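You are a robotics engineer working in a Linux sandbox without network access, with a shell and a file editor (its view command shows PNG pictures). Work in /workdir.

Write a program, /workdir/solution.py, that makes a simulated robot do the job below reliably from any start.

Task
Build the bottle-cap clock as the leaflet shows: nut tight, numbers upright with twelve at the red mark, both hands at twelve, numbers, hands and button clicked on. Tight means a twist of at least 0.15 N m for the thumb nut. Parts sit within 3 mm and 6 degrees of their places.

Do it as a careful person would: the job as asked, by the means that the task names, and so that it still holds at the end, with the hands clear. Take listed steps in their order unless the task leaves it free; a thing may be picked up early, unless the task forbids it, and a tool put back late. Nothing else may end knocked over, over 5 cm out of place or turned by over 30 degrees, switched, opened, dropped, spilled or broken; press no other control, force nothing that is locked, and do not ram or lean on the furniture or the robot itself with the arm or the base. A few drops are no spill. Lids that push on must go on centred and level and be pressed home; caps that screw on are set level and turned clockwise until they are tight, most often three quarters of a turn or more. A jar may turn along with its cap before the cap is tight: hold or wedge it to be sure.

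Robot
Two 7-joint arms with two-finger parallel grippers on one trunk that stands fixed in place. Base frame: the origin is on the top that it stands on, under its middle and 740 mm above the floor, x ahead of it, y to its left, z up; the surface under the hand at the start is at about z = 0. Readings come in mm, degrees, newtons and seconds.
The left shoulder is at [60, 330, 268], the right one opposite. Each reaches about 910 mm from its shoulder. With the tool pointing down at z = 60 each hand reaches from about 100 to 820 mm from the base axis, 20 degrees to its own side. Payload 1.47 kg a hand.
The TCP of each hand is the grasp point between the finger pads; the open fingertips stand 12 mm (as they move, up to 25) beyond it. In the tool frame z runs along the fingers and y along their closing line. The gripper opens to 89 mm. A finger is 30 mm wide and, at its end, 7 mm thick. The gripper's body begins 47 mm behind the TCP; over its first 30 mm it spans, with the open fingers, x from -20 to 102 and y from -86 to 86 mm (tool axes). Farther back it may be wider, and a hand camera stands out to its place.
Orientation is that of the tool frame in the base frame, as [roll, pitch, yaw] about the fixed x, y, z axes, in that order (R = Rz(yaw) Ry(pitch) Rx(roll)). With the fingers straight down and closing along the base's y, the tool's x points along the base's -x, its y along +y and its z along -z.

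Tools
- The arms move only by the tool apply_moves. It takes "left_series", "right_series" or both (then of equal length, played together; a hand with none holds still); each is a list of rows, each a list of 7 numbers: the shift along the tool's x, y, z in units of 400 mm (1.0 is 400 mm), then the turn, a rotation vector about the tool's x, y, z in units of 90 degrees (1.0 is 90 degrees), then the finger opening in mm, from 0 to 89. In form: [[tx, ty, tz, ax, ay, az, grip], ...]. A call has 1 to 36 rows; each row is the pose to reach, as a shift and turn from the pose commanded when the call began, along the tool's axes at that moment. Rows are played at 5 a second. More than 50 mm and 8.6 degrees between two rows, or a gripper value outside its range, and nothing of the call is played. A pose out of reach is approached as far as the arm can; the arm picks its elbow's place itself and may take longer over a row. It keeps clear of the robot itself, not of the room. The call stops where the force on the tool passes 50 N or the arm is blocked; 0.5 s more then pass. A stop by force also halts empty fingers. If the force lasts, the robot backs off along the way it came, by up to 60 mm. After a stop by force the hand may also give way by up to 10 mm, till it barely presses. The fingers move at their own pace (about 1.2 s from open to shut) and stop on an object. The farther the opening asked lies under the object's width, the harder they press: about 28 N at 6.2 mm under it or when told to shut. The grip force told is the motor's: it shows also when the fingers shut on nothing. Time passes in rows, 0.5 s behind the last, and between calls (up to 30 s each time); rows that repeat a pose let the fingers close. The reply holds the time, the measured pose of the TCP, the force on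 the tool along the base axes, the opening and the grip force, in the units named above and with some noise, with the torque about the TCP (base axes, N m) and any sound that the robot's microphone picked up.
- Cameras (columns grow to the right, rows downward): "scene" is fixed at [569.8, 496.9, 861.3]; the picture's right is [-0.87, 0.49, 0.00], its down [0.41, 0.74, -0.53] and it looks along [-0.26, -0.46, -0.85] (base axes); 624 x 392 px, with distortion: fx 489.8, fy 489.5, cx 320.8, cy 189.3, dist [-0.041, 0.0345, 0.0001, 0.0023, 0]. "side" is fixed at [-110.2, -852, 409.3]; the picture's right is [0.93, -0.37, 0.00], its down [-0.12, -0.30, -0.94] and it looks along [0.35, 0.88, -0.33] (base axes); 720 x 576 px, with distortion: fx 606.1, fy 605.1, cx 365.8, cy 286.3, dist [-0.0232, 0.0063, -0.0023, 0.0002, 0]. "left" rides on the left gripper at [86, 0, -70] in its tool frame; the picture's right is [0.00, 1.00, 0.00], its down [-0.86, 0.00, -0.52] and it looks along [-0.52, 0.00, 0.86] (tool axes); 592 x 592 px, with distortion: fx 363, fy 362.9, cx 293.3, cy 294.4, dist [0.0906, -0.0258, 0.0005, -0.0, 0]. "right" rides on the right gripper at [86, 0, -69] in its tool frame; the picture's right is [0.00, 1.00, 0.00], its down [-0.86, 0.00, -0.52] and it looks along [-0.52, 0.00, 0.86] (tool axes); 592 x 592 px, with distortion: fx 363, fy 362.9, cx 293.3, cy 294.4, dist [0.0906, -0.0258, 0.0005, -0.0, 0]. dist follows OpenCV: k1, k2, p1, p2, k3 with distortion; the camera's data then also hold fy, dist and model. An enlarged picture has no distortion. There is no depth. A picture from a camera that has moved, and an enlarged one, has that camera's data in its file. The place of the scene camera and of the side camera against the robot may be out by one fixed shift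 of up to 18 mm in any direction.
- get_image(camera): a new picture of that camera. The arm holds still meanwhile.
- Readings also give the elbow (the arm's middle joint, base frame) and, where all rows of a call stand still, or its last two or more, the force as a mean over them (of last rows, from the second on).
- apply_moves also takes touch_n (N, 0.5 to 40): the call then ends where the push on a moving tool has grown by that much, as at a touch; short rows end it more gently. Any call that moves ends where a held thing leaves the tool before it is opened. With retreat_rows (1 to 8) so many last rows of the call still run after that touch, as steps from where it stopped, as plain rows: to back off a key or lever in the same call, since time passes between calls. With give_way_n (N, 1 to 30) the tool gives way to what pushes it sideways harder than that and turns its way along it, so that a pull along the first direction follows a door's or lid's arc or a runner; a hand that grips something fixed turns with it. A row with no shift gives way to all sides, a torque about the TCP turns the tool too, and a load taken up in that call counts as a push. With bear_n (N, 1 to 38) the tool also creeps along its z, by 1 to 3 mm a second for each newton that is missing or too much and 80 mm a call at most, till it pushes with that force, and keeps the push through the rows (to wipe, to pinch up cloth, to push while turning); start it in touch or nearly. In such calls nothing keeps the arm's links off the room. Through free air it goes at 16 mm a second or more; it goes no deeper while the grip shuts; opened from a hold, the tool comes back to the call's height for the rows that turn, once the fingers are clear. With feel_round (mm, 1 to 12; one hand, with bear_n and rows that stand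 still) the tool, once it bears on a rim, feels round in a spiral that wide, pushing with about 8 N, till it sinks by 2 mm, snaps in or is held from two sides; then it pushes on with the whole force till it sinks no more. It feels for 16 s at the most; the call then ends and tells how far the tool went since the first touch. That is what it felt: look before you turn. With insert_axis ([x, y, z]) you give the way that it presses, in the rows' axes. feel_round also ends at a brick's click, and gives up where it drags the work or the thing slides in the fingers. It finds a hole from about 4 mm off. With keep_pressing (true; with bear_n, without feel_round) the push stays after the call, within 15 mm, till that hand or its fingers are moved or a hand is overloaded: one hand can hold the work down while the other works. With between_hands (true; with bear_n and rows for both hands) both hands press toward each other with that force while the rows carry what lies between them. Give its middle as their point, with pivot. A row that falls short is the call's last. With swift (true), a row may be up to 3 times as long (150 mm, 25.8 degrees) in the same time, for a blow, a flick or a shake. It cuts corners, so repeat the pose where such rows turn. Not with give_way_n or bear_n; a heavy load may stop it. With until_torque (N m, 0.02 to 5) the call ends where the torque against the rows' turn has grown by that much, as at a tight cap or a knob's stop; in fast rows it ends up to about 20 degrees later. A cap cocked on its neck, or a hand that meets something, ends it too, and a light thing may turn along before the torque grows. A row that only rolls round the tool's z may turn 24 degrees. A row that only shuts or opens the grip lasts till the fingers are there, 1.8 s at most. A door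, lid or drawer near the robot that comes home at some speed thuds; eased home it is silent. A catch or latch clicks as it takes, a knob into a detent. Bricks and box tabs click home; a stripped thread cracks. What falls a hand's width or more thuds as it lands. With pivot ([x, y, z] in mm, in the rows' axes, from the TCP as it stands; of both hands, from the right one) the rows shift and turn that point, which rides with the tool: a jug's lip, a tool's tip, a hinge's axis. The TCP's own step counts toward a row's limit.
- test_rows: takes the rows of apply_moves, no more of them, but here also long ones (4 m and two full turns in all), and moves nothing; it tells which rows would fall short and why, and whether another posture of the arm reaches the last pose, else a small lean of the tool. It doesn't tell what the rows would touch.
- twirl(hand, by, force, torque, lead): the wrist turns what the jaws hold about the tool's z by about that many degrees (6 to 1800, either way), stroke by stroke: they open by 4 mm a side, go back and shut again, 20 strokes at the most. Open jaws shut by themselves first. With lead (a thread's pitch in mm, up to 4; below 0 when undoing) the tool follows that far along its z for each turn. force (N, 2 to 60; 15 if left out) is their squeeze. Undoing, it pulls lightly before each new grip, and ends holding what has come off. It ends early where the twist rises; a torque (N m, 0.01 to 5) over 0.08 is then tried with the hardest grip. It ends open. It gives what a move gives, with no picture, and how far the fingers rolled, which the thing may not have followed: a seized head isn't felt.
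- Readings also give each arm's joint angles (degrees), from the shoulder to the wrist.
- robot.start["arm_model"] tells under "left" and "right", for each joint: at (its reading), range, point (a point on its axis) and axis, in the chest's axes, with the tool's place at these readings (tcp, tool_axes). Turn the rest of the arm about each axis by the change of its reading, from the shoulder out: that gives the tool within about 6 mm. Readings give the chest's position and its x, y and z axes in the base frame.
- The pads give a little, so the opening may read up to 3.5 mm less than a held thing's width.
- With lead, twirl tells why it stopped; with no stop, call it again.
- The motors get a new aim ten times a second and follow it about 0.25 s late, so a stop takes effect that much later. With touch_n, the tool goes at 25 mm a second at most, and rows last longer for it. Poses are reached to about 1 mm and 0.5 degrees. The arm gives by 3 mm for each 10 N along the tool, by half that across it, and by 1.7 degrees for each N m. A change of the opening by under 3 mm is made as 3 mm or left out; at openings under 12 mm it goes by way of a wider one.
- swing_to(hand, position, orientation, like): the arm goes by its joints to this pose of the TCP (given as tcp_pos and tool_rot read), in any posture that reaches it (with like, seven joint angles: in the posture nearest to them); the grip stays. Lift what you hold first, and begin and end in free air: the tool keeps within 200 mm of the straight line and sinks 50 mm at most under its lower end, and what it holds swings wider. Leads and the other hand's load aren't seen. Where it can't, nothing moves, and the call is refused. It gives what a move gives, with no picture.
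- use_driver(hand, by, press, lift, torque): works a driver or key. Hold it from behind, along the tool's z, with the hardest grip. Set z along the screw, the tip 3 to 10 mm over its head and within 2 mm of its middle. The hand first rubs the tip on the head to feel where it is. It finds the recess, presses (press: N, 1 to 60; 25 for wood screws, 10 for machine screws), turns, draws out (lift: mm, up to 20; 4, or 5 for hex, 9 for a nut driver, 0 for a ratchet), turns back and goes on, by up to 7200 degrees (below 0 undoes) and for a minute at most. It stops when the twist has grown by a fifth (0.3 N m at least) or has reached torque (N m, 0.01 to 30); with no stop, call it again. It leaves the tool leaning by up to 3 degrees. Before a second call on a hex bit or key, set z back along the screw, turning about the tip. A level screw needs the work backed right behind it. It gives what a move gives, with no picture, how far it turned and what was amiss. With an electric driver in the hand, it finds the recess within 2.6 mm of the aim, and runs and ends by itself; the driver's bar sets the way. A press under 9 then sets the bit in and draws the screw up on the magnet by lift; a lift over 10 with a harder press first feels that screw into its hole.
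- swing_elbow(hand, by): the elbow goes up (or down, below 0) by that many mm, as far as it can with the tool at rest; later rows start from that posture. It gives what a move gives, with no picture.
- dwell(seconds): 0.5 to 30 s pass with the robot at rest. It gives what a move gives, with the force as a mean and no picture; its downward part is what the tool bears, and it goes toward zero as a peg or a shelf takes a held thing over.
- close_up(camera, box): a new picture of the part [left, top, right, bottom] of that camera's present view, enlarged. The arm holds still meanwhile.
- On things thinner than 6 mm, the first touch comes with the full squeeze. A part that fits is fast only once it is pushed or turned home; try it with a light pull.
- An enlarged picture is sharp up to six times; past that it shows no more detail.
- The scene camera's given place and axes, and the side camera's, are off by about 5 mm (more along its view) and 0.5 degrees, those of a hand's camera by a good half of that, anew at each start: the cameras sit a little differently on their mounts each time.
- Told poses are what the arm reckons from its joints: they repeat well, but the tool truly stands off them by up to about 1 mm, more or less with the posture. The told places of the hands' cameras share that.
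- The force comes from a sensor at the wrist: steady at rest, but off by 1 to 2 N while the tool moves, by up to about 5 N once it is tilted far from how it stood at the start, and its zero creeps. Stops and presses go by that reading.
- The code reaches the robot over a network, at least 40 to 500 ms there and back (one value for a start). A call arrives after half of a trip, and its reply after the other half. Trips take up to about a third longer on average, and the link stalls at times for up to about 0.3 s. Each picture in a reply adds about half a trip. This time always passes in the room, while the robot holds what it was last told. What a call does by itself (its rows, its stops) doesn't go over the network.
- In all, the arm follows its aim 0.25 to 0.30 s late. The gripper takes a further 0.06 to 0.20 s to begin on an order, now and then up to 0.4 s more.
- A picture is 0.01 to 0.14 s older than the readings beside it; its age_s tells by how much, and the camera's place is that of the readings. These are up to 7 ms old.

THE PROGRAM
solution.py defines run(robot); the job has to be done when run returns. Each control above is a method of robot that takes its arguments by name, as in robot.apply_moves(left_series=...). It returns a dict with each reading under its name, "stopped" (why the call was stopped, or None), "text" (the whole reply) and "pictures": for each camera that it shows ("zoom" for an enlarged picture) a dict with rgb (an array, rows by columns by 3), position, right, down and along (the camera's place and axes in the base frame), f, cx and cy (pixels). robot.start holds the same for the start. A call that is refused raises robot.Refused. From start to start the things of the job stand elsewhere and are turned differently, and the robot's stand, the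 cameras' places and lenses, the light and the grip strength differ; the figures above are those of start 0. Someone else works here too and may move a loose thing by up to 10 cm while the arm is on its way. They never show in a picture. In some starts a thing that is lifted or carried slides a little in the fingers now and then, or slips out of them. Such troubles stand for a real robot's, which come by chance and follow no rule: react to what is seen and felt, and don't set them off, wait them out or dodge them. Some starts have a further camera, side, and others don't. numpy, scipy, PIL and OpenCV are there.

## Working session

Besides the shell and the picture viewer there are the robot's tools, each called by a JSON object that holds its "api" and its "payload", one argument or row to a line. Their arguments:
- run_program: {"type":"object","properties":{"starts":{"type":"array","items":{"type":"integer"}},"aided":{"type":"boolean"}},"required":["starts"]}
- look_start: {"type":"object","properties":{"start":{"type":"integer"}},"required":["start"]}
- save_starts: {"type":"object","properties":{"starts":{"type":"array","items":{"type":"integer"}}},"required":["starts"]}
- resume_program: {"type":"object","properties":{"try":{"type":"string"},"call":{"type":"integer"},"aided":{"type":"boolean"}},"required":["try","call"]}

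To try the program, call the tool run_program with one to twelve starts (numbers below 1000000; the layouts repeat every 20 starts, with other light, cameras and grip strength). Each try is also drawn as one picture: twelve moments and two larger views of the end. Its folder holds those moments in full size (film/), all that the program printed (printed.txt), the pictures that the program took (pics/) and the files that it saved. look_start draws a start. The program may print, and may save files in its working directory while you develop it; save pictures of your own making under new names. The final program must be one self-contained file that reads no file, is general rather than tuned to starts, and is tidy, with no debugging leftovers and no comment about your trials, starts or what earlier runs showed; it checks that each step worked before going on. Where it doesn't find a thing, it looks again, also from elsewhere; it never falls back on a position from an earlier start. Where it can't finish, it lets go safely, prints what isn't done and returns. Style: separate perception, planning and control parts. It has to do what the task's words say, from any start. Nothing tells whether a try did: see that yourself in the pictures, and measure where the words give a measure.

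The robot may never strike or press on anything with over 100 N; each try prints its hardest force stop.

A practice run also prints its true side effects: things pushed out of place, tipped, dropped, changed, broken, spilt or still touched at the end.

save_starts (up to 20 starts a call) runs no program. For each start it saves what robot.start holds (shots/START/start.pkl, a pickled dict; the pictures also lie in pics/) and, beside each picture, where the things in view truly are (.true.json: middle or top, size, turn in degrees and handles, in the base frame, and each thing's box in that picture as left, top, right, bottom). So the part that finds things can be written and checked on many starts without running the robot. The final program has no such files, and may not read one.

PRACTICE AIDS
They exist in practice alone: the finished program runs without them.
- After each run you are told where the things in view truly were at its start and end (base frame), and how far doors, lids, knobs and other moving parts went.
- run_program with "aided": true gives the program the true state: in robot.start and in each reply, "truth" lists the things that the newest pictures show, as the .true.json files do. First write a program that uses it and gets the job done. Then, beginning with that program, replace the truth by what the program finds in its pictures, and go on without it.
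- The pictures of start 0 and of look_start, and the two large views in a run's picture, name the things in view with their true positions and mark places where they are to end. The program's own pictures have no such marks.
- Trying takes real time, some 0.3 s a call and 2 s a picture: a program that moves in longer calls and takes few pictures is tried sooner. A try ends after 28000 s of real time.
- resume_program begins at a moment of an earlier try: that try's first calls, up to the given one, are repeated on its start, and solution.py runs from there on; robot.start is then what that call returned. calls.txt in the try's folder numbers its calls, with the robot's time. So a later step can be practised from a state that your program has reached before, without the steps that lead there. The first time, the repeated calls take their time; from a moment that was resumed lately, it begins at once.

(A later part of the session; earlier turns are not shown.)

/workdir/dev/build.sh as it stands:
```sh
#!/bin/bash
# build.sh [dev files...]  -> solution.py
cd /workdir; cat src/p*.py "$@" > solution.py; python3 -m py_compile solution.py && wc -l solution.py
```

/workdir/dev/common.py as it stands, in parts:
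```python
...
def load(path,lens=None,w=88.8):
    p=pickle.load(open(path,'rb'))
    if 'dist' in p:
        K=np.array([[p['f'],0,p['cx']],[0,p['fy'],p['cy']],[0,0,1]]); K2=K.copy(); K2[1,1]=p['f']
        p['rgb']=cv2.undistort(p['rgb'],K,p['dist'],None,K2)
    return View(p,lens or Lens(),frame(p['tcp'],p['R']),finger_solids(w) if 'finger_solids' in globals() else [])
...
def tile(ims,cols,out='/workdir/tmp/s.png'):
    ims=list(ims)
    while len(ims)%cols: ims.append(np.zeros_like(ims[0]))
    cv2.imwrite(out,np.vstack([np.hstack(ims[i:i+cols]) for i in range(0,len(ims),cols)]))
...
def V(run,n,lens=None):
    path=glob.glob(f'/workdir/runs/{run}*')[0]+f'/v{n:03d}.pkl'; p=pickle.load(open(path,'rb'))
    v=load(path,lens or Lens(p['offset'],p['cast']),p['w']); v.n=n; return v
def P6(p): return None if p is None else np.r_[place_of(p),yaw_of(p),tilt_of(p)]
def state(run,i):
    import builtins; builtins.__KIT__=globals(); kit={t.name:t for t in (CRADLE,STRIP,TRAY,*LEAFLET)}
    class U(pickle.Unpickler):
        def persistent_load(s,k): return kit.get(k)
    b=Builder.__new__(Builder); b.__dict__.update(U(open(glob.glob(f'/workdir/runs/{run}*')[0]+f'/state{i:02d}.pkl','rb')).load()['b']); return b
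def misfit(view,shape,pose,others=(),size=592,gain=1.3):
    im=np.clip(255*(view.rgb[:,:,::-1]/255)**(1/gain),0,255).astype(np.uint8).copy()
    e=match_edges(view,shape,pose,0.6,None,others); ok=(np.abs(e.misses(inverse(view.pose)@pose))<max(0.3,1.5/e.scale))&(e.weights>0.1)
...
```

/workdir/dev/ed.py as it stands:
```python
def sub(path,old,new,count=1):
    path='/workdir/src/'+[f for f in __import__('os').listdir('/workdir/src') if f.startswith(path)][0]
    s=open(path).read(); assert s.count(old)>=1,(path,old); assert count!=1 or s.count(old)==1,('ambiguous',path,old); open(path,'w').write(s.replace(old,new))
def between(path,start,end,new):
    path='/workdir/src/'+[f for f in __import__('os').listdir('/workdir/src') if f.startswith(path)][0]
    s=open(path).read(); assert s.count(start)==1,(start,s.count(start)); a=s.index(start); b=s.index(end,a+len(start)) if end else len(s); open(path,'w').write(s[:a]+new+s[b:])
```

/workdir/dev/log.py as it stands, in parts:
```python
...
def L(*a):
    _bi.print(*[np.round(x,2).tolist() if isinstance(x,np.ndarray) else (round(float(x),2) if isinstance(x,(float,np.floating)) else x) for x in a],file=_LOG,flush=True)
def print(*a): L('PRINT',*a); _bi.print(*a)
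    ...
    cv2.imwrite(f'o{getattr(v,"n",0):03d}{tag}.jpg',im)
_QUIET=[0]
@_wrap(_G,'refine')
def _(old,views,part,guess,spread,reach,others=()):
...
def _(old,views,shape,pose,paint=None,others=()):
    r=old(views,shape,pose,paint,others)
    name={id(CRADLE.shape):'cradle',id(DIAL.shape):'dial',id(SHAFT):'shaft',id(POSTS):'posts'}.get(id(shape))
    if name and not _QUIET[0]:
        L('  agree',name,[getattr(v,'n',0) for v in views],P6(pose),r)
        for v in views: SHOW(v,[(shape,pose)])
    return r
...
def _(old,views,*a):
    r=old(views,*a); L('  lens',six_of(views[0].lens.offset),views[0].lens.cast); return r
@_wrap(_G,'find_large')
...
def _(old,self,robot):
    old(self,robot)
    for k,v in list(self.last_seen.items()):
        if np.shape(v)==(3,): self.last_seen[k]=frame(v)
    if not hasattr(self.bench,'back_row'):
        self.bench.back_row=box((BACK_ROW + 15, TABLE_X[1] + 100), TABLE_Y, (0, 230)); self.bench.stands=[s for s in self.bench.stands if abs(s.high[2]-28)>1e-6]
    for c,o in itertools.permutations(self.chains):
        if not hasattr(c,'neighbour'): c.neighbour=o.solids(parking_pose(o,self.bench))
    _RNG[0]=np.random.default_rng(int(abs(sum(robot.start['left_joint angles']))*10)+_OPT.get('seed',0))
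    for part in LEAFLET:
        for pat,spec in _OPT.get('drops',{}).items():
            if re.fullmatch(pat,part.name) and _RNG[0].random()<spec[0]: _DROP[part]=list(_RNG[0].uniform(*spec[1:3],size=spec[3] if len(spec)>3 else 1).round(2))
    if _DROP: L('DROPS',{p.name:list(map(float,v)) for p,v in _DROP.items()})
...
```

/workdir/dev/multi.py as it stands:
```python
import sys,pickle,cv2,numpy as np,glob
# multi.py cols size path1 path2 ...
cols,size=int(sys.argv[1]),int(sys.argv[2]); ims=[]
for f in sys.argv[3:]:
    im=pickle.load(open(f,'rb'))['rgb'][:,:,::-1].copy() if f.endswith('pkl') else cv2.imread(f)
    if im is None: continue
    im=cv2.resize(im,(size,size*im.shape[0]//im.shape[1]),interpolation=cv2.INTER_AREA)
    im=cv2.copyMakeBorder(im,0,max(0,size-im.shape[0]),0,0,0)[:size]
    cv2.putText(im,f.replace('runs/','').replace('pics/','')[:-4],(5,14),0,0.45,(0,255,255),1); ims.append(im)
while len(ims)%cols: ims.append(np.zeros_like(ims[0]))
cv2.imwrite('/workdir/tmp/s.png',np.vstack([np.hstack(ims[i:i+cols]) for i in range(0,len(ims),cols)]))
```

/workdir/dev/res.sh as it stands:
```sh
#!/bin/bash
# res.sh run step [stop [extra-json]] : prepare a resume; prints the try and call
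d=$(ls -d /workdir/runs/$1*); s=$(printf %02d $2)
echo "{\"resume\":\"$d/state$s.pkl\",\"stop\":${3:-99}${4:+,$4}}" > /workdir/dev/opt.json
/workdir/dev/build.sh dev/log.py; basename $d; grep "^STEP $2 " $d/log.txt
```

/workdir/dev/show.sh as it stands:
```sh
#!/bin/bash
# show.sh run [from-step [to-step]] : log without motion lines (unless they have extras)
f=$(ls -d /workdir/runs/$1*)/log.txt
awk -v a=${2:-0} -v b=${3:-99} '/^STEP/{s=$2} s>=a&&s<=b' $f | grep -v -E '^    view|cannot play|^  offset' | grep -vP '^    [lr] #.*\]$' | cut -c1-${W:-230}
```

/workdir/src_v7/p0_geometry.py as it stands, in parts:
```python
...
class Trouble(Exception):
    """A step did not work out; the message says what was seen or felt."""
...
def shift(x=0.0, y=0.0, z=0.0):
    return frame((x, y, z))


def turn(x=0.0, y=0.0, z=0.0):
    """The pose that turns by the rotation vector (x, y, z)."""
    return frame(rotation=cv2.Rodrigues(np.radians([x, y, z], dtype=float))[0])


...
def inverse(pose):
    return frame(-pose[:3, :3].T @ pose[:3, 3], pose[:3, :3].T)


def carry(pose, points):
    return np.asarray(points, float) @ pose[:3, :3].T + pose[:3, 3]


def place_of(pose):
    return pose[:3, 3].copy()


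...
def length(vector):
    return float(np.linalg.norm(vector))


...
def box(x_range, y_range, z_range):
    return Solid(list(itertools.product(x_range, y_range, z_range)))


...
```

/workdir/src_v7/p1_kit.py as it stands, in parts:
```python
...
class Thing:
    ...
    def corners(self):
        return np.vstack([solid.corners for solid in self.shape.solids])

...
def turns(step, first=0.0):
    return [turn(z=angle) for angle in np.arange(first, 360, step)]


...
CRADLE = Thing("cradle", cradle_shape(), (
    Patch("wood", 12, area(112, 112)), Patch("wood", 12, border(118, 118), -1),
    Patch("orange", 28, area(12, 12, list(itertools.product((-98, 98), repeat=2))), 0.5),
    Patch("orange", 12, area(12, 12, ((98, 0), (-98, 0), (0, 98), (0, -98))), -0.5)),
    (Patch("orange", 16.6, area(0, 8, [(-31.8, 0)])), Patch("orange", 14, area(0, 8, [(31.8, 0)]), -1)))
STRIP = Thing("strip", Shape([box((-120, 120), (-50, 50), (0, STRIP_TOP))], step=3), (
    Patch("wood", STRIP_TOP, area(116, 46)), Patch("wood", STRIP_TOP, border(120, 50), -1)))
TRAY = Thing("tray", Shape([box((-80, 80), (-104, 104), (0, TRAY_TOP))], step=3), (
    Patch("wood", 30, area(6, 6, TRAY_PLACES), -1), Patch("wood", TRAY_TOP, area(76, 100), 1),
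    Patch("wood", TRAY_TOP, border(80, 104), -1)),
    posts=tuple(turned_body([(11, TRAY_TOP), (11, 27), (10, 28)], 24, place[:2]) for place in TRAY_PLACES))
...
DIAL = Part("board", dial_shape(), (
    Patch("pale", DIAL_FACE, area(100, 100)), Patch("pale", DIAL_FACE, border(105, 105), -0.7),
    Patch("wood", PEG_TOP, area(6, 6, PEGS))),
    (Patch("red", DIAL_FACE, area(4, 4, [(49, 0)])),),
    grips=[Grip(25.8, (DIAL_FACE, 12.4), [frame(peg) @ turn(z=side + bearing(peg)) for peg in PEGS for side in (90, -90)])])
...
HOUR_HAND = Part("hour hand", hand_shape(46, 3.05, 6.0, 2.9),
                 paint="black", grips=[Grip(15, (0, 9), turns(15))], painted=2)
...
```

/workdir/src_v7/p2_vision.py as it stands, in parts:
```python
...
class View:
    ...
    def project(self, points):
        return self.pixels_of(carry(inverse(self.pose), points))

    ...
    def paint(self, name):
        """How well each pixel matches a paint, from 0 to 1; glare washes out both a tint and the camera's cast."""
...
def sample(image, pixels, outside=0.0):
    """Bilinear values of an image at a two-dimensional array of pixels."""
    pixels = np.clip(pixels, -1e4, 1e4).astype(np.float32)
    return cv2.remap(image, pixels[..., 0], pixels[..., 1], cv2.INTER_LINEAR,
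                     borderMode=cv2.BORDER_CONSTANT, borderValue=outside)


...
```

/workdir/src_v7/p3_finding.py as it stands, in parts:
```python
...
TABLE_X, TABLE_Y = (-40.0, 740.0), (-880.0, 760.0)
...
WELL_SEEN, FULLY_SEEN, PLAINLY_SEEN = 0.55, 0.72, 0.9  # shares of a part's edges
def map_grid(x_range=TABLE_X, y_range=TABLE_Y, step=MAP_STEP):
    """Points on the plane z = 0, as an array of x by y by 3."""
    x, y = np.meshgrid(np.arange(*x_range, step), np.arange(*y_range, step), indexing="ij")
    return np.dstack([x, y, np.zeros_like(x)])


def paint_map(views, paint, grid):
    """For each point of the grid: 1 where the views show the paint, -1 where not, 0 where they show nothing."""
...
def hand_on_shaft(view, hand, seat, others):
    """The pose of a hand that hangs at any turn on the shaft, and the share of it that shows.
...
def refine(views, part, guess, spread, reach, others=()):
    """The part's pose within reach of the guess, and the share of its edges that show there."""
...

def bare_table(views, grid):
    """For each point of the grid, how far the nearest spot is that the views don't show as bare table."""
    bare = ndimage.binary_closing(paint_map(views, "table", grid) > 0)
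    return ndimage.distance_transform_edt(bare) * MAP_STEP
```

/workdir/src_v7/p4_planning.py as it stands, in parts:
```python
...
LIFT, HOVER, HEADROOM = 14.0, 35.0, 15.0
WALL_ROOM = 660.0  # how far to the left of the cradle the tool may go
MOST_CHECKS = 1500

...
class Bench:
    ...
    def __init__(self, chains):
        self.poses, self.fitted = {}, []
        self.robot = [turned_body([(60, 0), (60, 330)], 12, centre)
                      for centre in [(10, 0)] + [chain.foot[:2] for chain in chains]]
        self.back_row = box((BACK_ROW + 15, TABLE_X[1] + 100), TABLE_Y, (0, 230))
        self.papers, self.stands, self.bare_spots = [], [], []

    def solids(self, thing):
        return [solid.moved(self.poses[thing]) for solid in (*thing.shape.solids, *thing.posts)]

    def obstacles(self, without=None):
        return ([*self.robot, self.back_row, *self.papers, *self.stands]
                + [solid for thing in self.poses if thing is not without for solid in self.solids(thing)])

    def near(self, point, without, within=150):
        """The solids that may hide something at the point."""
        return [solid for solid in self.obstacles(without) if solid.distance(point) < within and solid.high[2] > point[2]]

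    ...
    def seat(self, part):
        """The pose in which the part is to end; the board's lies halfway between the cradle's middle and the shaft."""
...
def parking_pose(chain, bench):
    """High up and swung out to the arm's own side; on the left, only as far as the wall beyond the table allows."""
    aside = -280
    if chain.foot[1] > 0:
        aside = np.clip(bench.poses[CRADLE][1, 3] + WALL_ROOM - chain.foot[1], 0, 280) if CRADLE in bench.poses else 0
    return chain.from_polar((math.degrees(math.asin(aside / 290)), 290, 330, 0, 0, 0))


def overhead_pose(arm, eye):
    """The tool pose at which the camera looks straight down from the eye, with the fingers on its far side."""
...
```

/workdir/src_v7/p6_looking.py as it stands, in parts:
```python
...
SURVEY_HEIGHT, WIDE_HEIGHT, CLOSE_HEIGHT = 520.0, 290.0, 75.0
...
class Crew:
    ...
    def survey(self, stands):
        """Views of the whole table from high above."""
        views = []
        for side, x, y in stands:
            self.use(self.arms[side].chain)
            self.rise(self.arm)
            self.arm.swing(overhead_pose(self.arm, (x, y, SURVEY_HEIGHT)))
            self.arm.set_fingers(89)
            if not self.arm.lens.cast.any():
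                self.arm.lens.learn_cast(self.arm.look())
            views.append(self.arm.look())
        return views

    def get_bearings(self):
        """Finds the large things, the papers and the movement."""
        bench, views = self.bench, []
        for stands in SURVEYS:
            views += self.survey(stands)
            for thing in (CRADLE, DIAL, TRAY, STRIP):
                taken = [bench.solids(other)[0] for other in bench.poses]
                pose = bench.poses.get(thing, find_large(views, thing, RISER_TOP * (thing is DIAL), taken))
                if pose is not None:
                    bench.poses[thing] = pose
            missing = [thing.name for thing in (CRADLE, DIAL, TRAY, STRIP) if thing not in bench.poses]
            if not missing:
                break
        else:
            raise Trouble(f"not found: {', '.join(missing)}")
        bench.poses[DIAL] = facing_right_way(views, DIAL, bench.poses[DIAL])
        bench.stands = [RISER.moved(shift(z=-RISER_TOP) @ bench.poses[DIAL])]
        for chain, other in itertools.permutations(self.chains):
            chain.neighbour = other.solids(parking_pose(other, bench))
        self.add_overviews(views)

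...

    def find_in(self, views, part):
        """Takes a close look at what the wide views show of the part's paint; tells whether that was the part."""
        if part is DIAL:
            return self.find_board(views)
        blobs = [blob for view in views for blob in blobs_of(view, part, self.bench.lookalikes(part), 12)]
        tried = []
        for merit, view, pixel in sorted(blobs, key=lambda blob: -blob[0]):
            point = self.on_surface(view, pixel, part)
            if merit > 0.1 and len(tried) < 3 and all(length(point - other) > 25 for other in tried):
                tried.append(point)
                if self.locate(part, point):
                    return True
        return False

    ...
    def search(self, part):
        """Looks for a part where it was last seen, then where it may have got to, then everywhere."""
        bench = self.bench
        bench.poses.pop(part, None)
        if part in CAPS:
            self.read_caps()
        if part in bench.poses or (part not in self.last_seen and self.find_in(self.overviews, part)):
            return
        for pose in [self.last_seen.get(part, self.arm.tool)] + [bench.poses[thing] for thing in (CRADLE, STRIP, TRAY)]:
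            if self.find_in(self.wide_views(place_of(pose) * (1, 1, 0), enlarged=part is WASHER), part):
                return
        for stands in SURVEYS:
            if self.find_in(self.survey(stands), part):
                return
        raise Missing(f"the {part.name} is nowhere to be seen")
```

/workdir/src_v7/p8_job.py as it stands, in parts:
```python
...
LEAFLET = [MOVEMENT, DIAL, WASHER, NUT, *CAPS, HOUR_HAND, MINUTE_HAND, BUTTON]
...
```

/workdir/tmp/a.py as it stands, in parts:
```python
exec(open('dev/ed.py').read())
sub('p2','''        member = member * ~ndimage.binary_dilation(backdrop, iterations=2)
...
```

View /workdir/tmp/s.png

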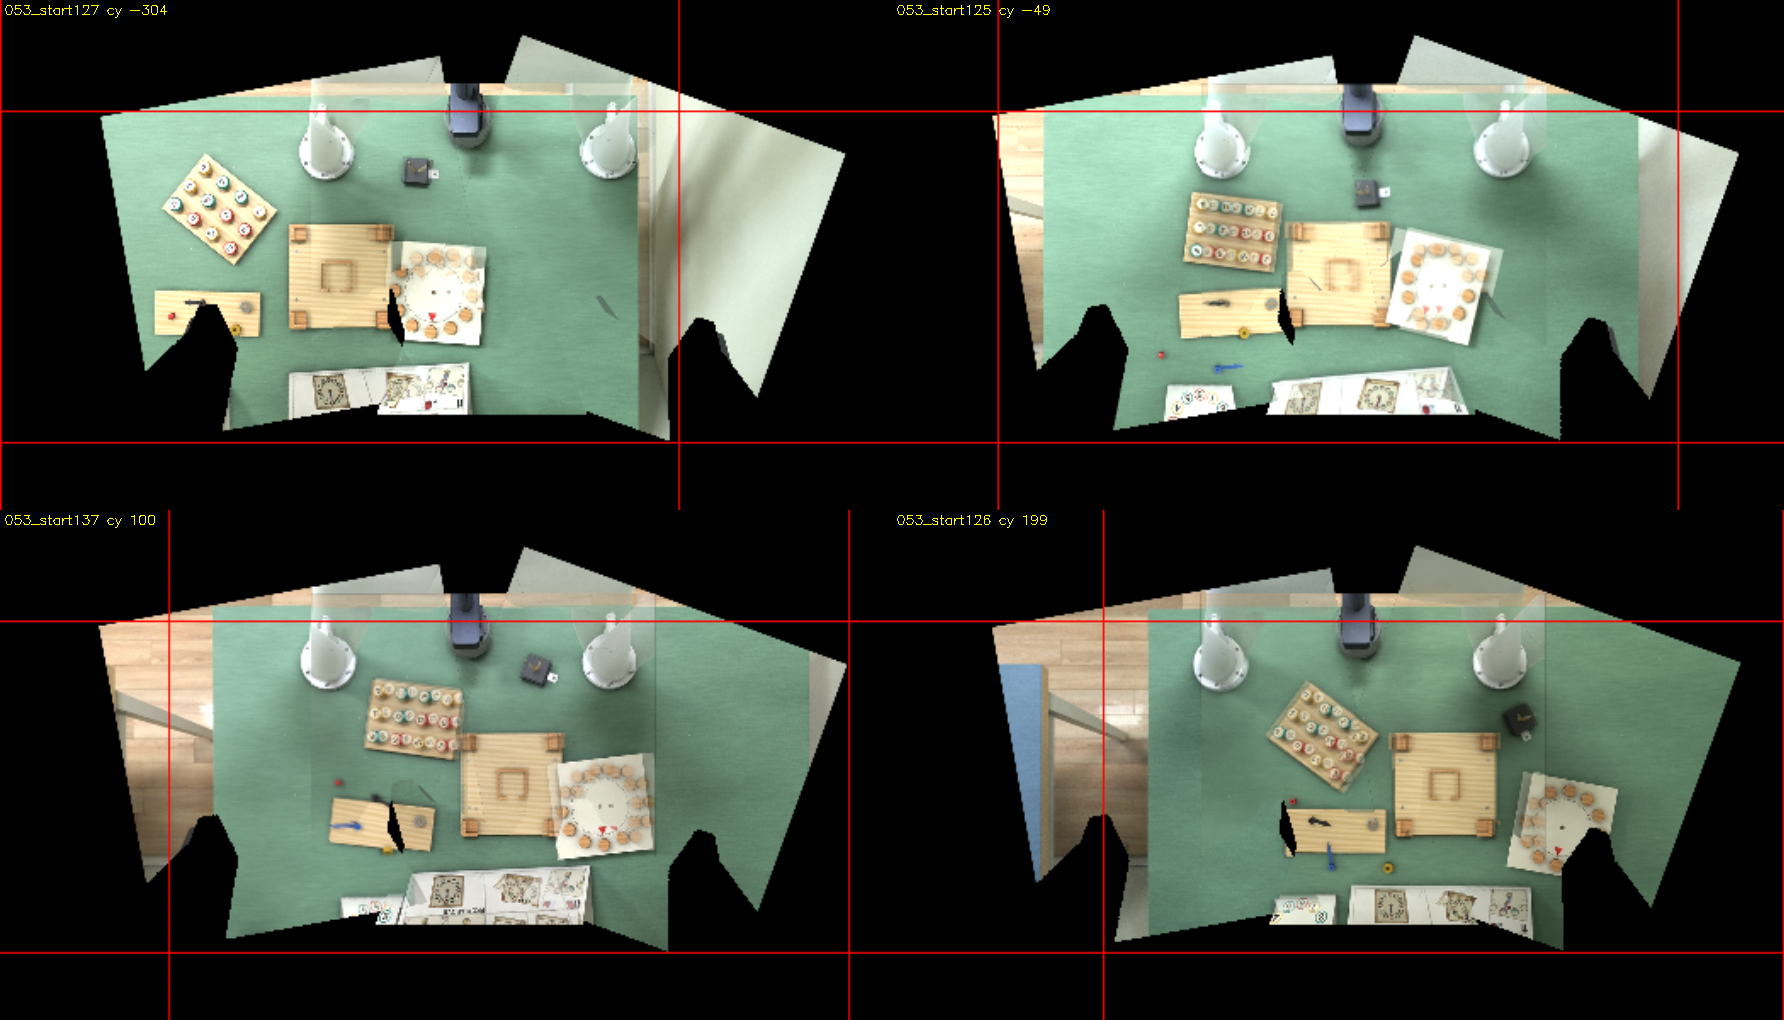

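```bash
cd /workdir && python3 - <<'EOF'
exec(open('dev/ed.py').read())
sub('p3','''def bare_table(views, grid):''','''def table_ends(views):
    """The least and the greatest y up to which the views show the table."""
    grid = map_grid(y_range=(-1000, 1000))
    shown = ndimage.binary_opening(paint_map(views, "table", grid) > 0.3, np.ones((10, 10)))
    ys = grid[shown][:, 1]
    return ys.min(), ys.max()


def bare_table(views, grid):''')
sub('p4','''WALL_ROOM = 660.0  # how far to the left of the cradle the tool may go
''','''WALL_GAP = 70.0  # A wall may stand this close beyond the table's left end.
''')
sub('p4','''        self.papers, self.stands, self.bare_spots = [], [], []
''','''        self.papers, self.stands, self.bare_spots = [], [], []
        self.set_ends(TABLE_Y[0], max(chain.foot[1] for chain in chains) + 65)

    def set_ends(self, right, left):
        self.ends = right, left
        self.wall = box((-500, 1200), (left + WALL_GAP, left + 500), (0, 1200))
''')
sub('p4','''[*self.robot, self.back_row, *self.papers''','''[*self.robot, self.back_row, self.wall, *self.papers''')
sub('p4','''    aside = -280
    if chain.foot[1] > 0:
        aside = np.clip(bench.poses[CRADLE][1, 3] + WALL_ROOM - chain.foot[1], 0, 280) if CRADLE in bench.poses else 0
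''','''    aside = np.clip(bench.ends[1] - 40 - chain.foot[1], 0, 280) if chain.foot[1] > 0 else -280
''')
sub('p6','''overhead_pose(self.arm, (x, y, SURVEY_HEIGHT))''','''overhead_pose(self.arm, (x, min(y, self.bench.ends[1] - 25), SURVEY_HEIGHT))''')
sub('p6','''            views += self.survey(stands)
            for thing in (CRADLE, DIAL, TRAY, STRIP):''','''            views += self.survey(stands)
            bench.set_ends(*table_ends(views))
            for thing in (CRADLE, DIAL, TRAY, STRIP):''')
sub('p6','''    def find_in(self, views, part):
        """Takes a close look at what the wide views show of the part's paint; tells whether that was the part."""''','''    def find_in(self, views, part, most_looks=3):
        """Takes close looks at what the wide views show of the part's paint; tells whether that was the part."""''')
sub('p6','''            if merit > 0.1 and len(tried) < 3 and all(length(point - other) > 25 for other in tried):
''','''            on_table = self.bench.ends[0] < point[1] < self.bench.ends[1]
            if merit > 0.1 and on_table and len(tried) < most_looks and all(length(point - other) > 25 for other in tried):
''')
sub('p6','''self.find_in(self.overviews, part))''','''self.find_in(self.overviews, part, 1))''')
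EOF
cat > tmp/tab2.py <<'EOF'
exec(open('/workdir/dev/common.py').read())
for d in sorted(glob.glob('/workdir/runs/05[3]_*')+glob.glob('/workdir/runs/04[06]_*')+glob.glob('/workdir/runs/03[789]_*')):
    run=os.path.basename(d)
    try: b=state(run,1)
    except Exception as e: continue
    cy=b.bench.poses[CRADLE][1,3]; e=table_ends(b.overviews); print(run,round(cy),e,np.round(np.array(e)-cy))
EOF
python3 tmp/tab2.py
```

```text
037_start21 -1 (np.float64(-696.0), np.float64(696.0)) [-695.  697.]
037_start33 101 (np.float64(-600.0), np.float64(792.0)) [-701.  691.]
037_start38 -2 (np.float64(-696.0), np.float64(696.0)) [-694.  698.]
037_start39 -107 (np.float64(-792.0), np.float64(596.0)) [-685.  703.]
040_start82 -1 (np.float64(-696.0), np.float64(696.0)) [-695.  697.]
040_start91 102 (np.float64(-596.0), np.float64(796.0)) [-698.  694.]
040_start94 46 (np.float64(-644.0), np.float64(744.0)) [-690.  698.]
040_start95 99 (np.float64(-600.0), np.float64(796.0)) [-699.  697.]
046_start103 148 (np.float64(-548.0), np.float64(852.0)) [-696.  704.]
046_start106 200 (np.float64(-496.0), np.float64(876.0)) [-696.  676.]
046_start108 99 (np.float64(-596.0), np.float64(788.0)) [-695.  689.]
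046_start109 202 (np.float64(-496.0), np.float64(876.0)) [-698.  674.]
046_start110 98 (np.float64(-592.0), np.float64(792.0)) [-690.  694.]
046_start114 46 (np.float64(-644.0), np.float64(740.0)) [-690.  694.]
046_start116 93 (np.float64(-596.0), np.float64(792.0)) [-689.  699.]
046_start117 98 (np.float64(-596.0), np.float64(788.0)) [-694.  690.]
053_start120 47 (np.float64(-648.0), np.float64(744.0)) [-695.  697.]
053_start121 -1 (np.float64(-696.0), np.float64(700.0)) [-695.  701.]
053_start122 3 (np.float64(-692.0), np.float64(696.0)) [-695.  693.]
053_start123 145 (np.float64(-544.0), np.float64(840.0)) [-689.  695.]
053_start124 97 (np.float64(-596.0), np.float64(796.0)) [-693.  699.]
053_start125 -49 (np.float64(-744.0), np.float64(652.0)) [-695.  701.]
053_start126 199 (np.float64(-496.0), np.float64(880.0)) [-695.  681.]
053_start127 -304 (np.float64(-856.0), np.float64(400.0)) [-552.  704.]
053_start129 199 (np.float64(-500.0), np.float64(880.0)) [-699.  681.]
053_start134 49 (np.float64(-644.0), np.float64(748.0)) [-693.  699.]
053_start136 98 (np.float64(-596.0), np.float64(788.0)) [-694.  690.]
053_start137 100 (np.float64(-596.0), np.float64(800.0)) [-696.  700.]
```

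```bash
cd /workdir && python3 - <<'EOF'
exec(open('dev/ed.py').read())
sub('p3','''    ys = grid[shown][:, 1]
    return ys.min(), ys.max()
''','''    if not shown.any():
        raise Trouble("the table does not show")
    return grid[shown][:, 1].min(), grid[shown][:, 1].max()
''')
s=open('dev/log.py').read()
s=s.replace("    for c,o in itertools.permutations(self.chains):\n","    if not hasattr(self.bench,'wall'): self.bench.set_ends(*table_ends(self.overviews))\n    for c,o in itertools.permutations(self.chains):\n")
s=s.replace("if name and not _QUIET[0]:","if name and not _QUIET[0] and not _CAL[0]:")
s=s.replace("""    r=old(views,*a); L('  lens'""","""    _CAL[0]=1; r=old(views,*a); _CAL[0]=0; L('  lens'""").replace("_QUIET=[0]\n","_QUIET=[0]; _CAL=[0]\n")
open('dev/log.py','w').write(s)
s=open('dev/common.py').read()
s=s.replace(".load()['b']); return b",".load()['b'])\n    if not hasattr(b.bench,'wall'): b.bench.set_ends(-900,900)\n    return b")
open('dev/common.py','w').write(s)
EOF
dev/res.sh 053_start127 1 4; W=220 dev/show.sh 053_start123 18 19 | head -60
```

```text
2922 solution.py
053_start127
STEP 1 movement after call 18 real 25
STEP 18 hour hand after call 638 real 839
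  plan hour hand R grasp [382.5, -120.5, 37.1, 90.3, 0.0] to [344.9, 149.4, 73.2, -179.7, 0.1] part [344.9, 149.35, 46.43, 0.28, 0.13] room 8.0 hold [-0.0, -0.0, 26.73] cpu 0.59
 > measure_shaft
  agree dial [139] [344.88, 149.63, 27.72, 0.33, 0.05] 0.92
  agree shaft [137, 138] [345.62, 149.5, 11.07, 0.04, 0.53] 0.74
 > take hour hand
  refine hour hand v [140] [382.4, -119.17, 10.11, -89.64, 0.0] d [-1.33, -0.12, -0.26, 0.0, 0.0, 0.05] shown 0.99
 > insert hour hand
 > check_load
  held hour hand v 141 [346.2, 149.51, 80.31, 0.06, 0.26] tool d [-0.29, -0.93, 0.1, 0.15, 0.14, -0.0] shown 0.97
  agree dial [142] [345.02, 149.57, 27.57, 0.36, 0.09] 0.95
 > aim hour hand
  onshaft hour hand v 143 [-0.66, 0.37, 5.67, 1.2, 10.01] shown 0.55
  onshaft hour hand v 144 [-0.11, 0.33, 1.2, 0.93, 0.87] shown 0.82
 > touch_top hour hand
    r #671 1116.5 [346.5, 150.1, 81.1, 1.4, 0.1] w 10.0 F [-0.9, -0.4, 0.4] stopped in row 6 (right hand): TOUCH
  onshaft hour hand v 145 [0.23, 0.06, 6.13, -0.09, 5.21] shown 0.56
PRINT Setback: the hour hand does not show under the fingers.
 > let_go
 > aim hour hand
  onshaft hour hand v 146 [-0.58, 0.14, 2.53, 4.86, 5.44] shown 0.96
 > touch_top hour hand
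    r #689 1141.8 [346.2, 149.9, 81.1, 4.9, 0.3] w 10.0 F [-0.5, -0.4, 0.6] stopped in row 6 (right hand): TOUCH
  onshaft hour hand v 147 [-0.46, 0.36, 0.51, 5.83, 0.88] shown 0.99
  onshaft hour hand v 148 [0.45, 0.12, 6.25, -0.4, 7.9] shown 0.64
PRINT Setback: the hour hand does not show under the fingers.
 > let_go
 > aim hour hand
  onshaft hour hand v 149 [-0.21, -0.12, 2.28, 2.32, 4.96] shown 0.95
 > touch_top hour hand
    r #709 1165.7 [345.9, 150.4, 81.2, 2.6, 0.1] w 8.4 F [-0.7, -0.4, 0.4] stopped in row 6 (right hand): TOUCH
  onshaft hour hand v 150 [-0.67, 0.26, 0.35, 1.98, 0.73] shown 0.98
  onshaft hour hand v 151 [-0.75, 0.5, 0.3, 0.26, 0.78] shown 0.99
 > press_home hour hand
    r #715 1173.1 [346.2, 151.1, 79.5, 0.9, 0.2] w 9.7 F [-5.5, -8.6, 18.7] heard: snap
 > confirm hour hand
  agree dial [152] [344.78, 149.75, 27.37, 0.38, 0.01] 0.94
  onshaft hour hand v 153 [0.01, 0.18, 0.17, 0.26, 0.52] shown 0.96
STEP 19 minute hand after call 724 real 919
 > put_aside minute hand [455.03, -101.47, 11.09]
  plan minute hand R grasp [461.6, -101.3, 37.0, -48.2, 14.2] to [421.8, -339.3, 26.7, -1.5, 0.0] part [421.76, -339.27, 0.0, -1.48, 0.0] room 8.0 hold [0.0, -0.0, 26.73] cpu 0.98
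 > take minute hand
  refine minute hand v [154] [454.75, -100.68, 10.89, -47.9, 14.29] d [-0.73, 0.37, -0.25, -0.15, -0.1, 0.26] shown 0.97
 > check_load
  held minute hand v 155 [422.19, -338.99, 19.79, -2.26, 1.16] tool d [-0.05, 0.06, 0.12, 1.02, 0.1, 0.8] shown 0.93
 > set_down
 > locate minute hand [450.0, -340.0, 4.5]
  near minute hand [156, 157, 158] [421.4, -339.18, -0.21, -1.95, 0.99] shown 0.81 cpu 8.56
  refine minute hand v [156, 157, 158] [421.73, -339.37, 0.45, -1.72, 0.0] d [0.33, -0.18, 0.65, 0.0, 0.0, 0.24] shown 0.83
  plan minute hand R grasp [421.7, -339.4, 26.7, -1.7, 0.0] to [345.5, 150.0, 82.2, 0.4, 0.0] part [345.45, 150.0, 55.97, 0.38, 0.01] room 8.0 hold [0.0, -0.0, 26.23] cpu 0.15
 > take minute hand
  refine minute hand v [159] [422.0, -339.17, 0.52, -1.7, 0.0] d [0.27, 0.21, 0.08, 0.0, 0.0, 0.02] shown 0.97
 > insert minute hand
 > check_load
  held minute hand v 160 [345.95, 150.29, 82.96, 0.77, 0.38] tool d [-0.39, 0.28, 0.06, -0.11, -0.42, -0.27] shown 0.95
  agree dial [161] [344.75, 149.66, 27.77, 0.34, 0.03] 0.97
    r #765 1251.6 [346.3, 150.5, 94.3, 0.2, 0.5] w 14.9 F [-0.3, -0.4, -0.2] stopped in row 6 (right hand): TOUCH
 > check_load
  held minute hand v 162 [346.09, 150.27, 74.21, 0.32, 0.39] tool d [0.18, -0.23, 0.34, 0.01, 0.4, -0.05] shown 0.91
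 > aim minute hand
```

{"api": "resume_program", "payload": {
  "try": "053_start127",
  "call": 18
}}

```text
start 127: the program ran to its end; ended at 322 s after 170 calls; force stops 0; side effects: none; picture: runs/054_start127/film.png
truly, at the start (base frame, mm): clock movement middle [107.0, -107.0, 29.0], turned -5.0 degrees; clock face board middle [379.0, -72.0, 42.0], turned -94.0 degrees; steel washer middle [414.0, -515.0, 21.0], turned -91.0 degrees; number cap middle [201.0, -483.0, 26.0], turned -117.0 degrees; number cap middle [168.0, -523.0, 26.0], turned -154.0 degrees; number cap middle [136.0, -564.0, 26.0], turned -124.0 degrees; number cap middle [103.0, -605.0, 26.0], turned -99.0 degrees; number cap middle [241.0, -515.0, 26.0], turned -139.0 degrees; number cap middle [209.0, -556.0, 26.0], turned -111.0 degrees; number cap middle [176.0, -596.0, 26.0], turned -161.0 degrees; number cap middle [144.0, -637.0, 26.0], turned -121.0 degrees; number cap middle [282.0, -547.0, 26.0], turned -144.0 degrees; number cap middle [249.0, -588.0, 26.0], turned -105.0 degrees; number cap middle [217.0, -629.0, 26.0], turned -135.0 degrees; number cap middle [185.0, -669.0, 26.0], turned -94.0 degrees; thumb nut middle [466.0, -539.0, 15.0], turned -161.0 degrees
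truly, at the end (base frame, mm): clock movement middle [358.0, -300.0, 41.0], turned -90.0 degrees; clock face board middle [345.0, -300.0, 35.0], turned -90.0 degrees; steel washer middle [414.0, -515.0, 21.0], turned -91.0 degrees; number cap middle [201.0, -483.0, 26.0], turned -117.0 degrees; number cap middle [168.0, -523.0, 26.0], turned -154.0 degrees; number cap middle [136.0, -564.0, 26.0], turned -124.0 degrees; number cap middle [103.0, -605.0, 26.0], turned -99.0 degrees; number cap middle [241.0, -515.0, 26.0], turned -139.0 degrees; number cap middle [209.0, -556.0, 26.0], turned -111.0 degrees; number cap middle [176.0, -596.0, 26.0], turned -161.0 degrees; number cap middle [144.0, -637.0, 26.0], turned -121.0 degrees; number cap middle [282.0, -547.0, 26.0], turned -144.0 degrees; number cap middle [249.0, -588.0, 26.0], turned -105.0 degrees; number cap middle [217.0, -629.0, 26.0], turned -135.0 degrees; number cap middle [185.0, -669.0, 26.0], turned -94.0 degrees; thumb nut middle [466.0, -539.0, 15.0], turned -161.0 degrees
Not fitted: washer, nut, cap 12, cap 3, cap 6, cap 9, cap 1, cap 4, cap 7, cap 10, cap 2, cap 5, cap 8, cap 11, hour hand, minute hand, button.
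```

```bash
cd /workdir && W=200 dev/show.sh 054_start127 1 2 | head -24; python3 dev/multi.py 4 440 runs/053_start123/o14[3-9].jpg runs/053_start123/o150.jpg
```

```text
STEP 1 movement after call 18 real 10
 > search movement
 > locate movement [103.77, -117.91, 4.0]
  lens [2.18, -0.26, 2.64, 0.01, 0.16, 0.23] [-0.02, 0.03]
  agree cradle [1, 2, 3, 4, 5] [345.33, -299.63, 0.0, -0.19, 0.13] 0.86
  near movement [6, 7, 8] None shown False cpu 5.91
 > locate movement [73.97, -213.56, 4.0]
  near movement [10, 11, 12] [76.27, -211.67, 0.19, 79.96, 0.38] shown 0.81 cpu 6.61
  refine movement v [10, 11, 12] [76.35, -211.7, 0.21, 80.1, 0.0] d [-0.01, -0.08, 0.03, 0.0, 0.0, 0.15] shown 0.83
  plan movement R grasp [76.3, -212.0, 33.5, 80.1, 30.0] to [345.0, -299.7, 45.3, -0.1, 30.0] part [345.32, -299.65, 12.0, -0.19, 0.13] room 8.0 hold [16.88, -0.0, 28.67] cpu 0.94
 > take movement
  refine movement v [13] [76.39, -212.25, 0.19, 80.16, 0.0] d [-0.53, -0.14, -0.03, 0.0, 0.0, 0.05] shown 0.85
 > insert movement
 > check_load
  held movement v 14 [346.32, -299.3, 31.24, -0.47, 0.18] tool d [0.37, -0.01, -0.06, 0.22, -0.12, 0.31] shown 0.88
  agree cradle [15] [345.95, -299.81, 0.82, -0.19, 0.03] 0.88
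    r #71 131.3 [345.5, -299.7, 49.6, 0.3, 29.8] w 55.9 F [-1.6, 0.3, -0.4] stopped in row 6 (right hand): TOUCH
 > check_load
  held movement v 16 [345.65, -299.75, 21.75, 0.34, 0.18] tool d [-0.03, 0.04, 0.08, -0.14, -0.16, -0.21] shown 0.83
 > confirm movement
  refine movement v [17] [345.94, -299.36, 12.54, -0.01, 0.29] d [-0.01, 0.49, 0.19, 0.17, -0.37, 0.16] shown 0.8
STEP 2 board after call 78 real 77
 > search board
  large board [380.0, -71.92, 35.0, -4.62, 0.0]
```

View /workdir/tmp/s.png

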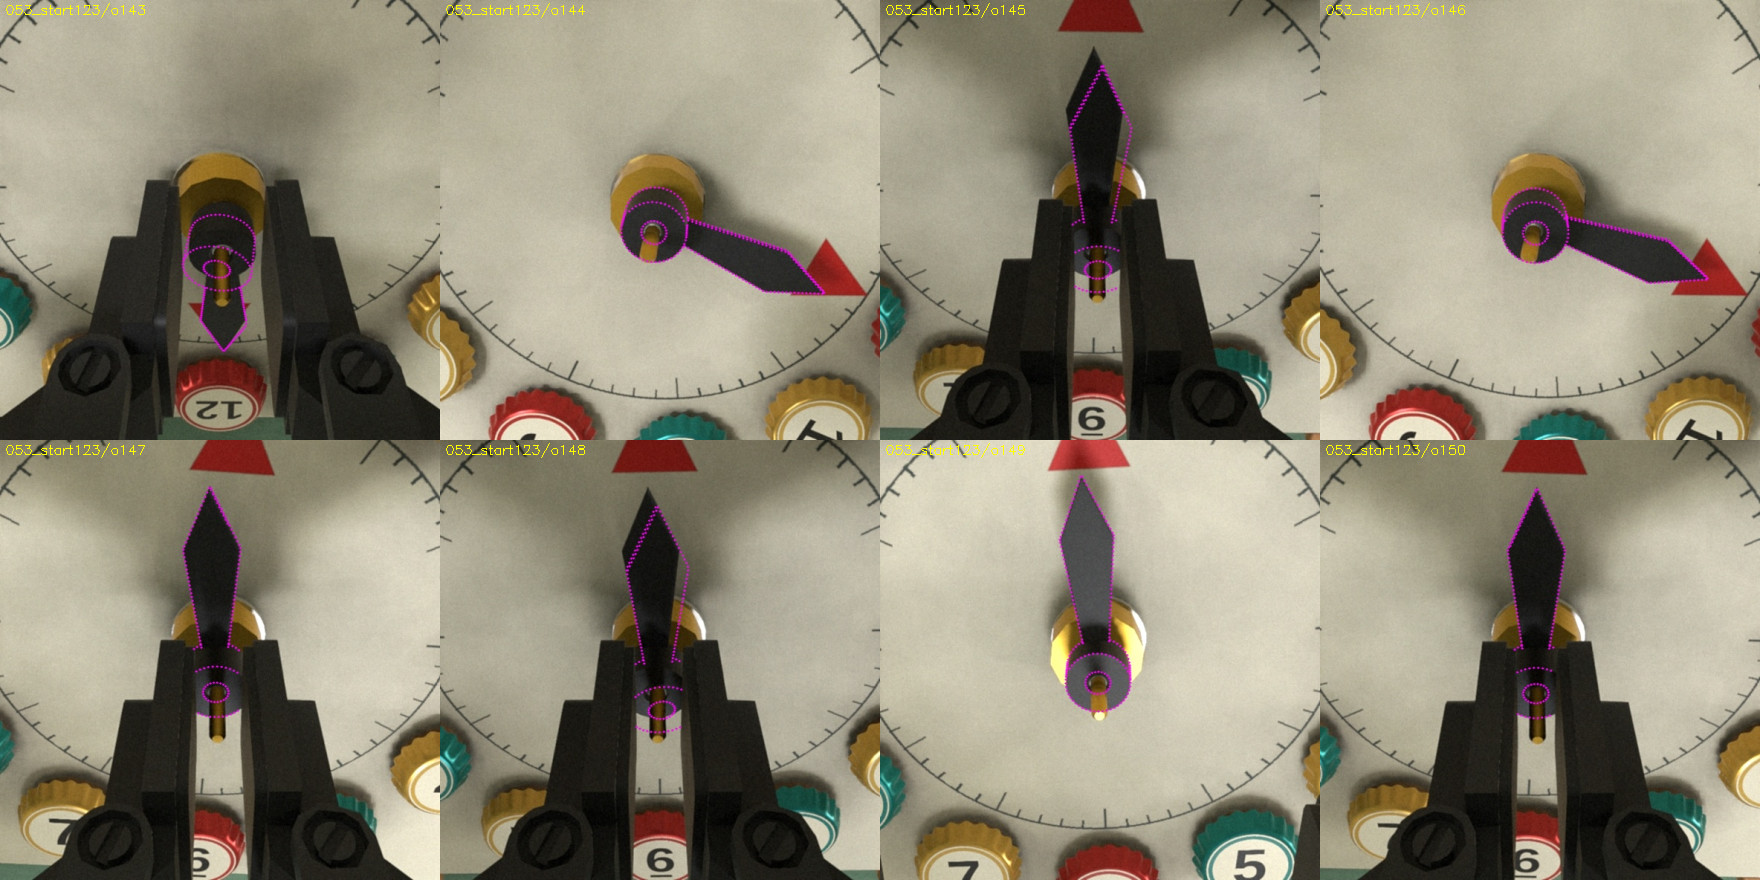

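```bash
cd /workdir && cat > tmp/h.py <<'EOF'
exec(open('/workdir/dev/common.py').read())
run='053_start123'; b=state(run,19).bench; hand=HOUR_HAND; seat=b.seat(hand); others=b.near(place_of(seat),hand)
ims=[]
for n in (143,145,148):
    view=V(run,n)
    reach = hand.corners[:, 0].max()
    along = np.arange(13, reach - 5, 2.0)
    probes = np.array([[(x, y, 1.4) for x in along] for y in (0, -9, 9)])
    shows = np.where(view.clear, view.paint(hand.paint) - 0.5, 0).astype(np.float32)
    ims.append(cv2.cvtColor(np.uint8((shows+.5)*255),cv2.COLOR_GRAY2BGR))
    for height, droop in ((0, 0), (2, 0), (2, 5), (7, 3)):
        poses = [shift(z=height) @ seat @ spin @ turn(y=droop) for spin in turns(1.5)]
        blade, *flanks = np.array([sample(shows, view.project(carry(pose, probes))).mean(axis=1) for pose in poses]).T
        guess = poses[ndimage.uniform_filter1d(2 * blade - sum(flanks), 7, mode="wrap").argmax()]
        pose, shown = refine([view], hand, guess, (0.7, 0.7, 1.5, 3, 3, 5), 3, others)
        print(n,height,droop,P6(inverse(seat)@guess),P6(inverse(seat)@pose),round(shown,2))
tile(ims,3)
EOF
python3 tmp/h.py
```

```text
143 0 0 [   0.     0.     0.  -136.5    0. ] [   0.19    0.14    1.54 -134.59    0.22] 0.47
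143 2 0 [  -0.     0.     2.  -136.5    0. ] [   0.08    0.12    1.63 -132.88    0.39] 0.48
143 2 5 [  -0.     0.     2.  -136.5    5. ] [   0.17    0.16    1.59 -134.87    0.25] 0.46
143 7 3 [-0.  0.  7.  6.  3.] [-0.45  0.21  5.94  1.13 10.04] 0.59
145 0 0 [ 0.  0.  0. -6.  0.] [-0.58  1.46 -0.16 -5.89  8.71] 0.48
145 2 0 [-0.   0.   2.  -4.5  0. ] [ 0.33  0.79  0.17 -1.13 11.06] 0.59
145 2 5 [-0.  0.  2. -6.  5.] [-0.71  1.41 -0.07 -5.72  8.13] 0.46
145 7 3 [-0.  0.  7. -3.  3.] [-0.58  0.24  6.19 -0.82  2.24] 0.48
148 0 0 [ 0.   0.   0.  -4.5  0. ] [-0.82  1.55 -0.13 -5.98  6.77] 0.43
148 2 0 [-0.   0.   2.  -4.5  0. ] [-0.3   1.48  0.3  -5.9   6.82] 0.41
148 2 5 [-0.   0.   2.  -4.5  5. ] [-0.78  1.3   0.16 -4.53  4.81] 0.44
148 7 3 [-0.  0.  7. -3.  3.] [ 0.62 -0.07  6.34 -0.29  7.15] 0.57
```

View /workdir/tmp/s.png

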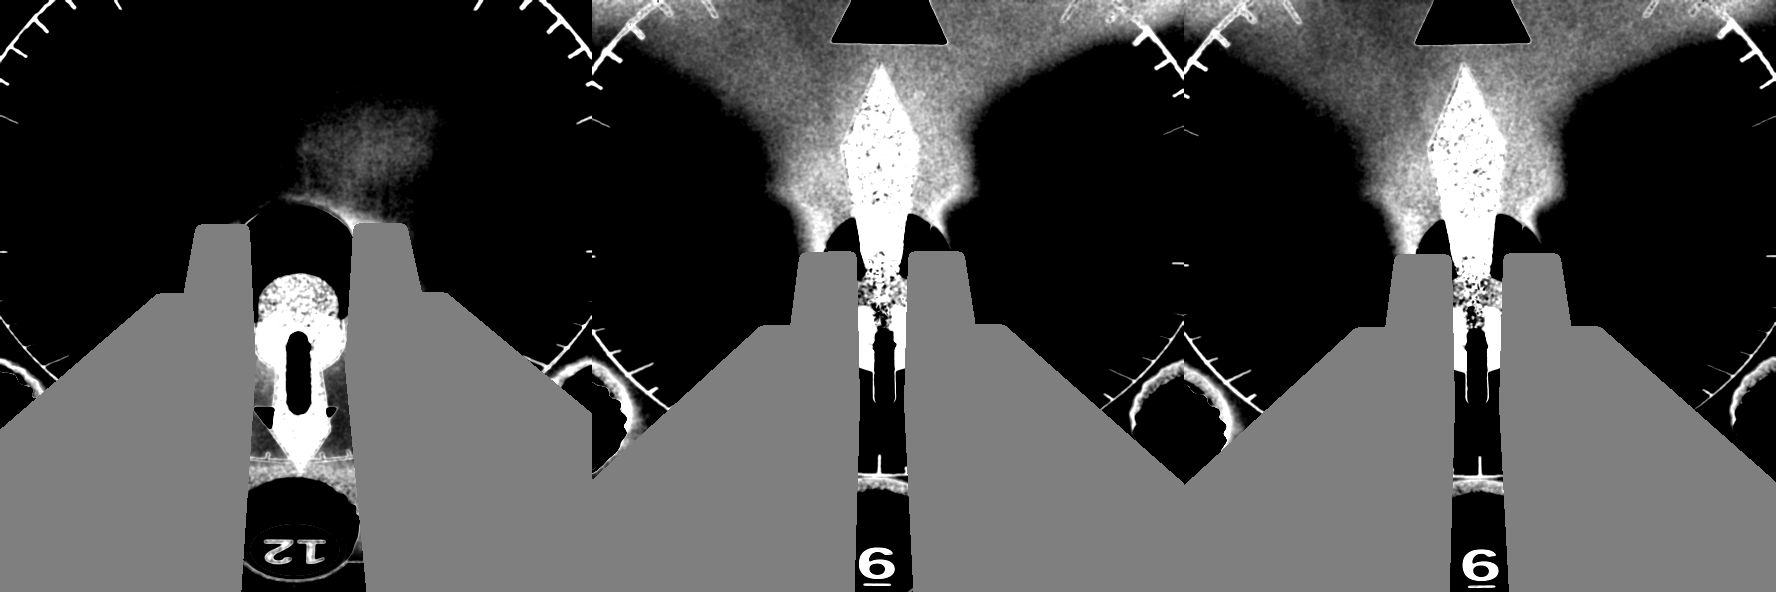

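```bash
cd /workdir && cat > dev/reshaft.py <<'EOF'
exec(open('/workdir/dev/common.py').read())
import re
kit={t.name:t for t in LEAFLET}
n=better=worse=low=0
for pat in sys.argv[1].split(','):
  for d in sorted(glob.glob(f'/workdir/runs/{pat}*')):
    run=os.path.basename(d); step=0
    for l in open(d+'/log.txt'):
        m=re.match(r'STEP (\d+)',l)
        if m: step=int(m[1])
        m=re.match(r'  onshaft (.*) v (\d+) (\[.*\]) shown (\S+)',l)
        if m and os.path.exists(d+'/state%02d.pkl'%(step+1)):
            b=state(run,step+1).bench; hand=kit[m[1]]; seat=b.seat(hand); view=V(run,int(m[2]))
            pose,shown=hand_on_shaft(view,hand,seat,b.near(place_of(seat),hand)); old=float(m[4]); n+=1
            p=P6(inverse(seat)@pose); o=np.array(eval(m[3]))
            better+=shown>FULLY_SEEN>=old; worse+=old>FULLY_SEEN>=shown; low+=shown<=FULLY_SEEN
            if shown<=FULLY_SEEN or old<=FULLY_SEEN or abs(p[3]-o[3])>1.5: print(run,m[1],m[2],'old',o,old,'new',p,round(shown,2),flush=True)
print(n,'better',better,'worse',worse,'low',low)
EOF
python3 - <<'EOF'
exec(open('dev/ed.py').read())
sub('p3','''    shows = np.where(view.clear, view.paint(hand.paint) - 0.5, 0).astype(np.float32)
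''','''    shows = np.float32(view.paint(hand.paint) * view.clear / (view.smooth[..., 0] + 20))  # Shadows count less.
''')
EOF
time python3 dev/reshaft.py 053,046
```

```text
053_start123 hour hand 143 old [-0.66  0.37  5.67  1.2  10.01] 0.55 new [0.25 0.14 1.41 1.03 0.75] 0.94
053_start123 hour hand 145 old [ 0.23  0.06  6.13 -0.09  5.21] 0.56 new [-0.26  0.17  0.89  1.48  0.78] 0.93
053_start123 hour hand 148 old [ 0.45  0.12  6.25 -0.4   7.9 ] 0.64 new [-0.44  0.41  0.78  1.03  0.98] 0.94
046_start110 minute hand 144 old [-0.54  0.16  0.84  1.05  3.72] 0.0 new [-0.39  0.25  1.23  3.23  2.43] 0.0
133 better 3 worse 0 low 1
real	0m31.551s
user	0m28.039s
sys	0m2.374s
```

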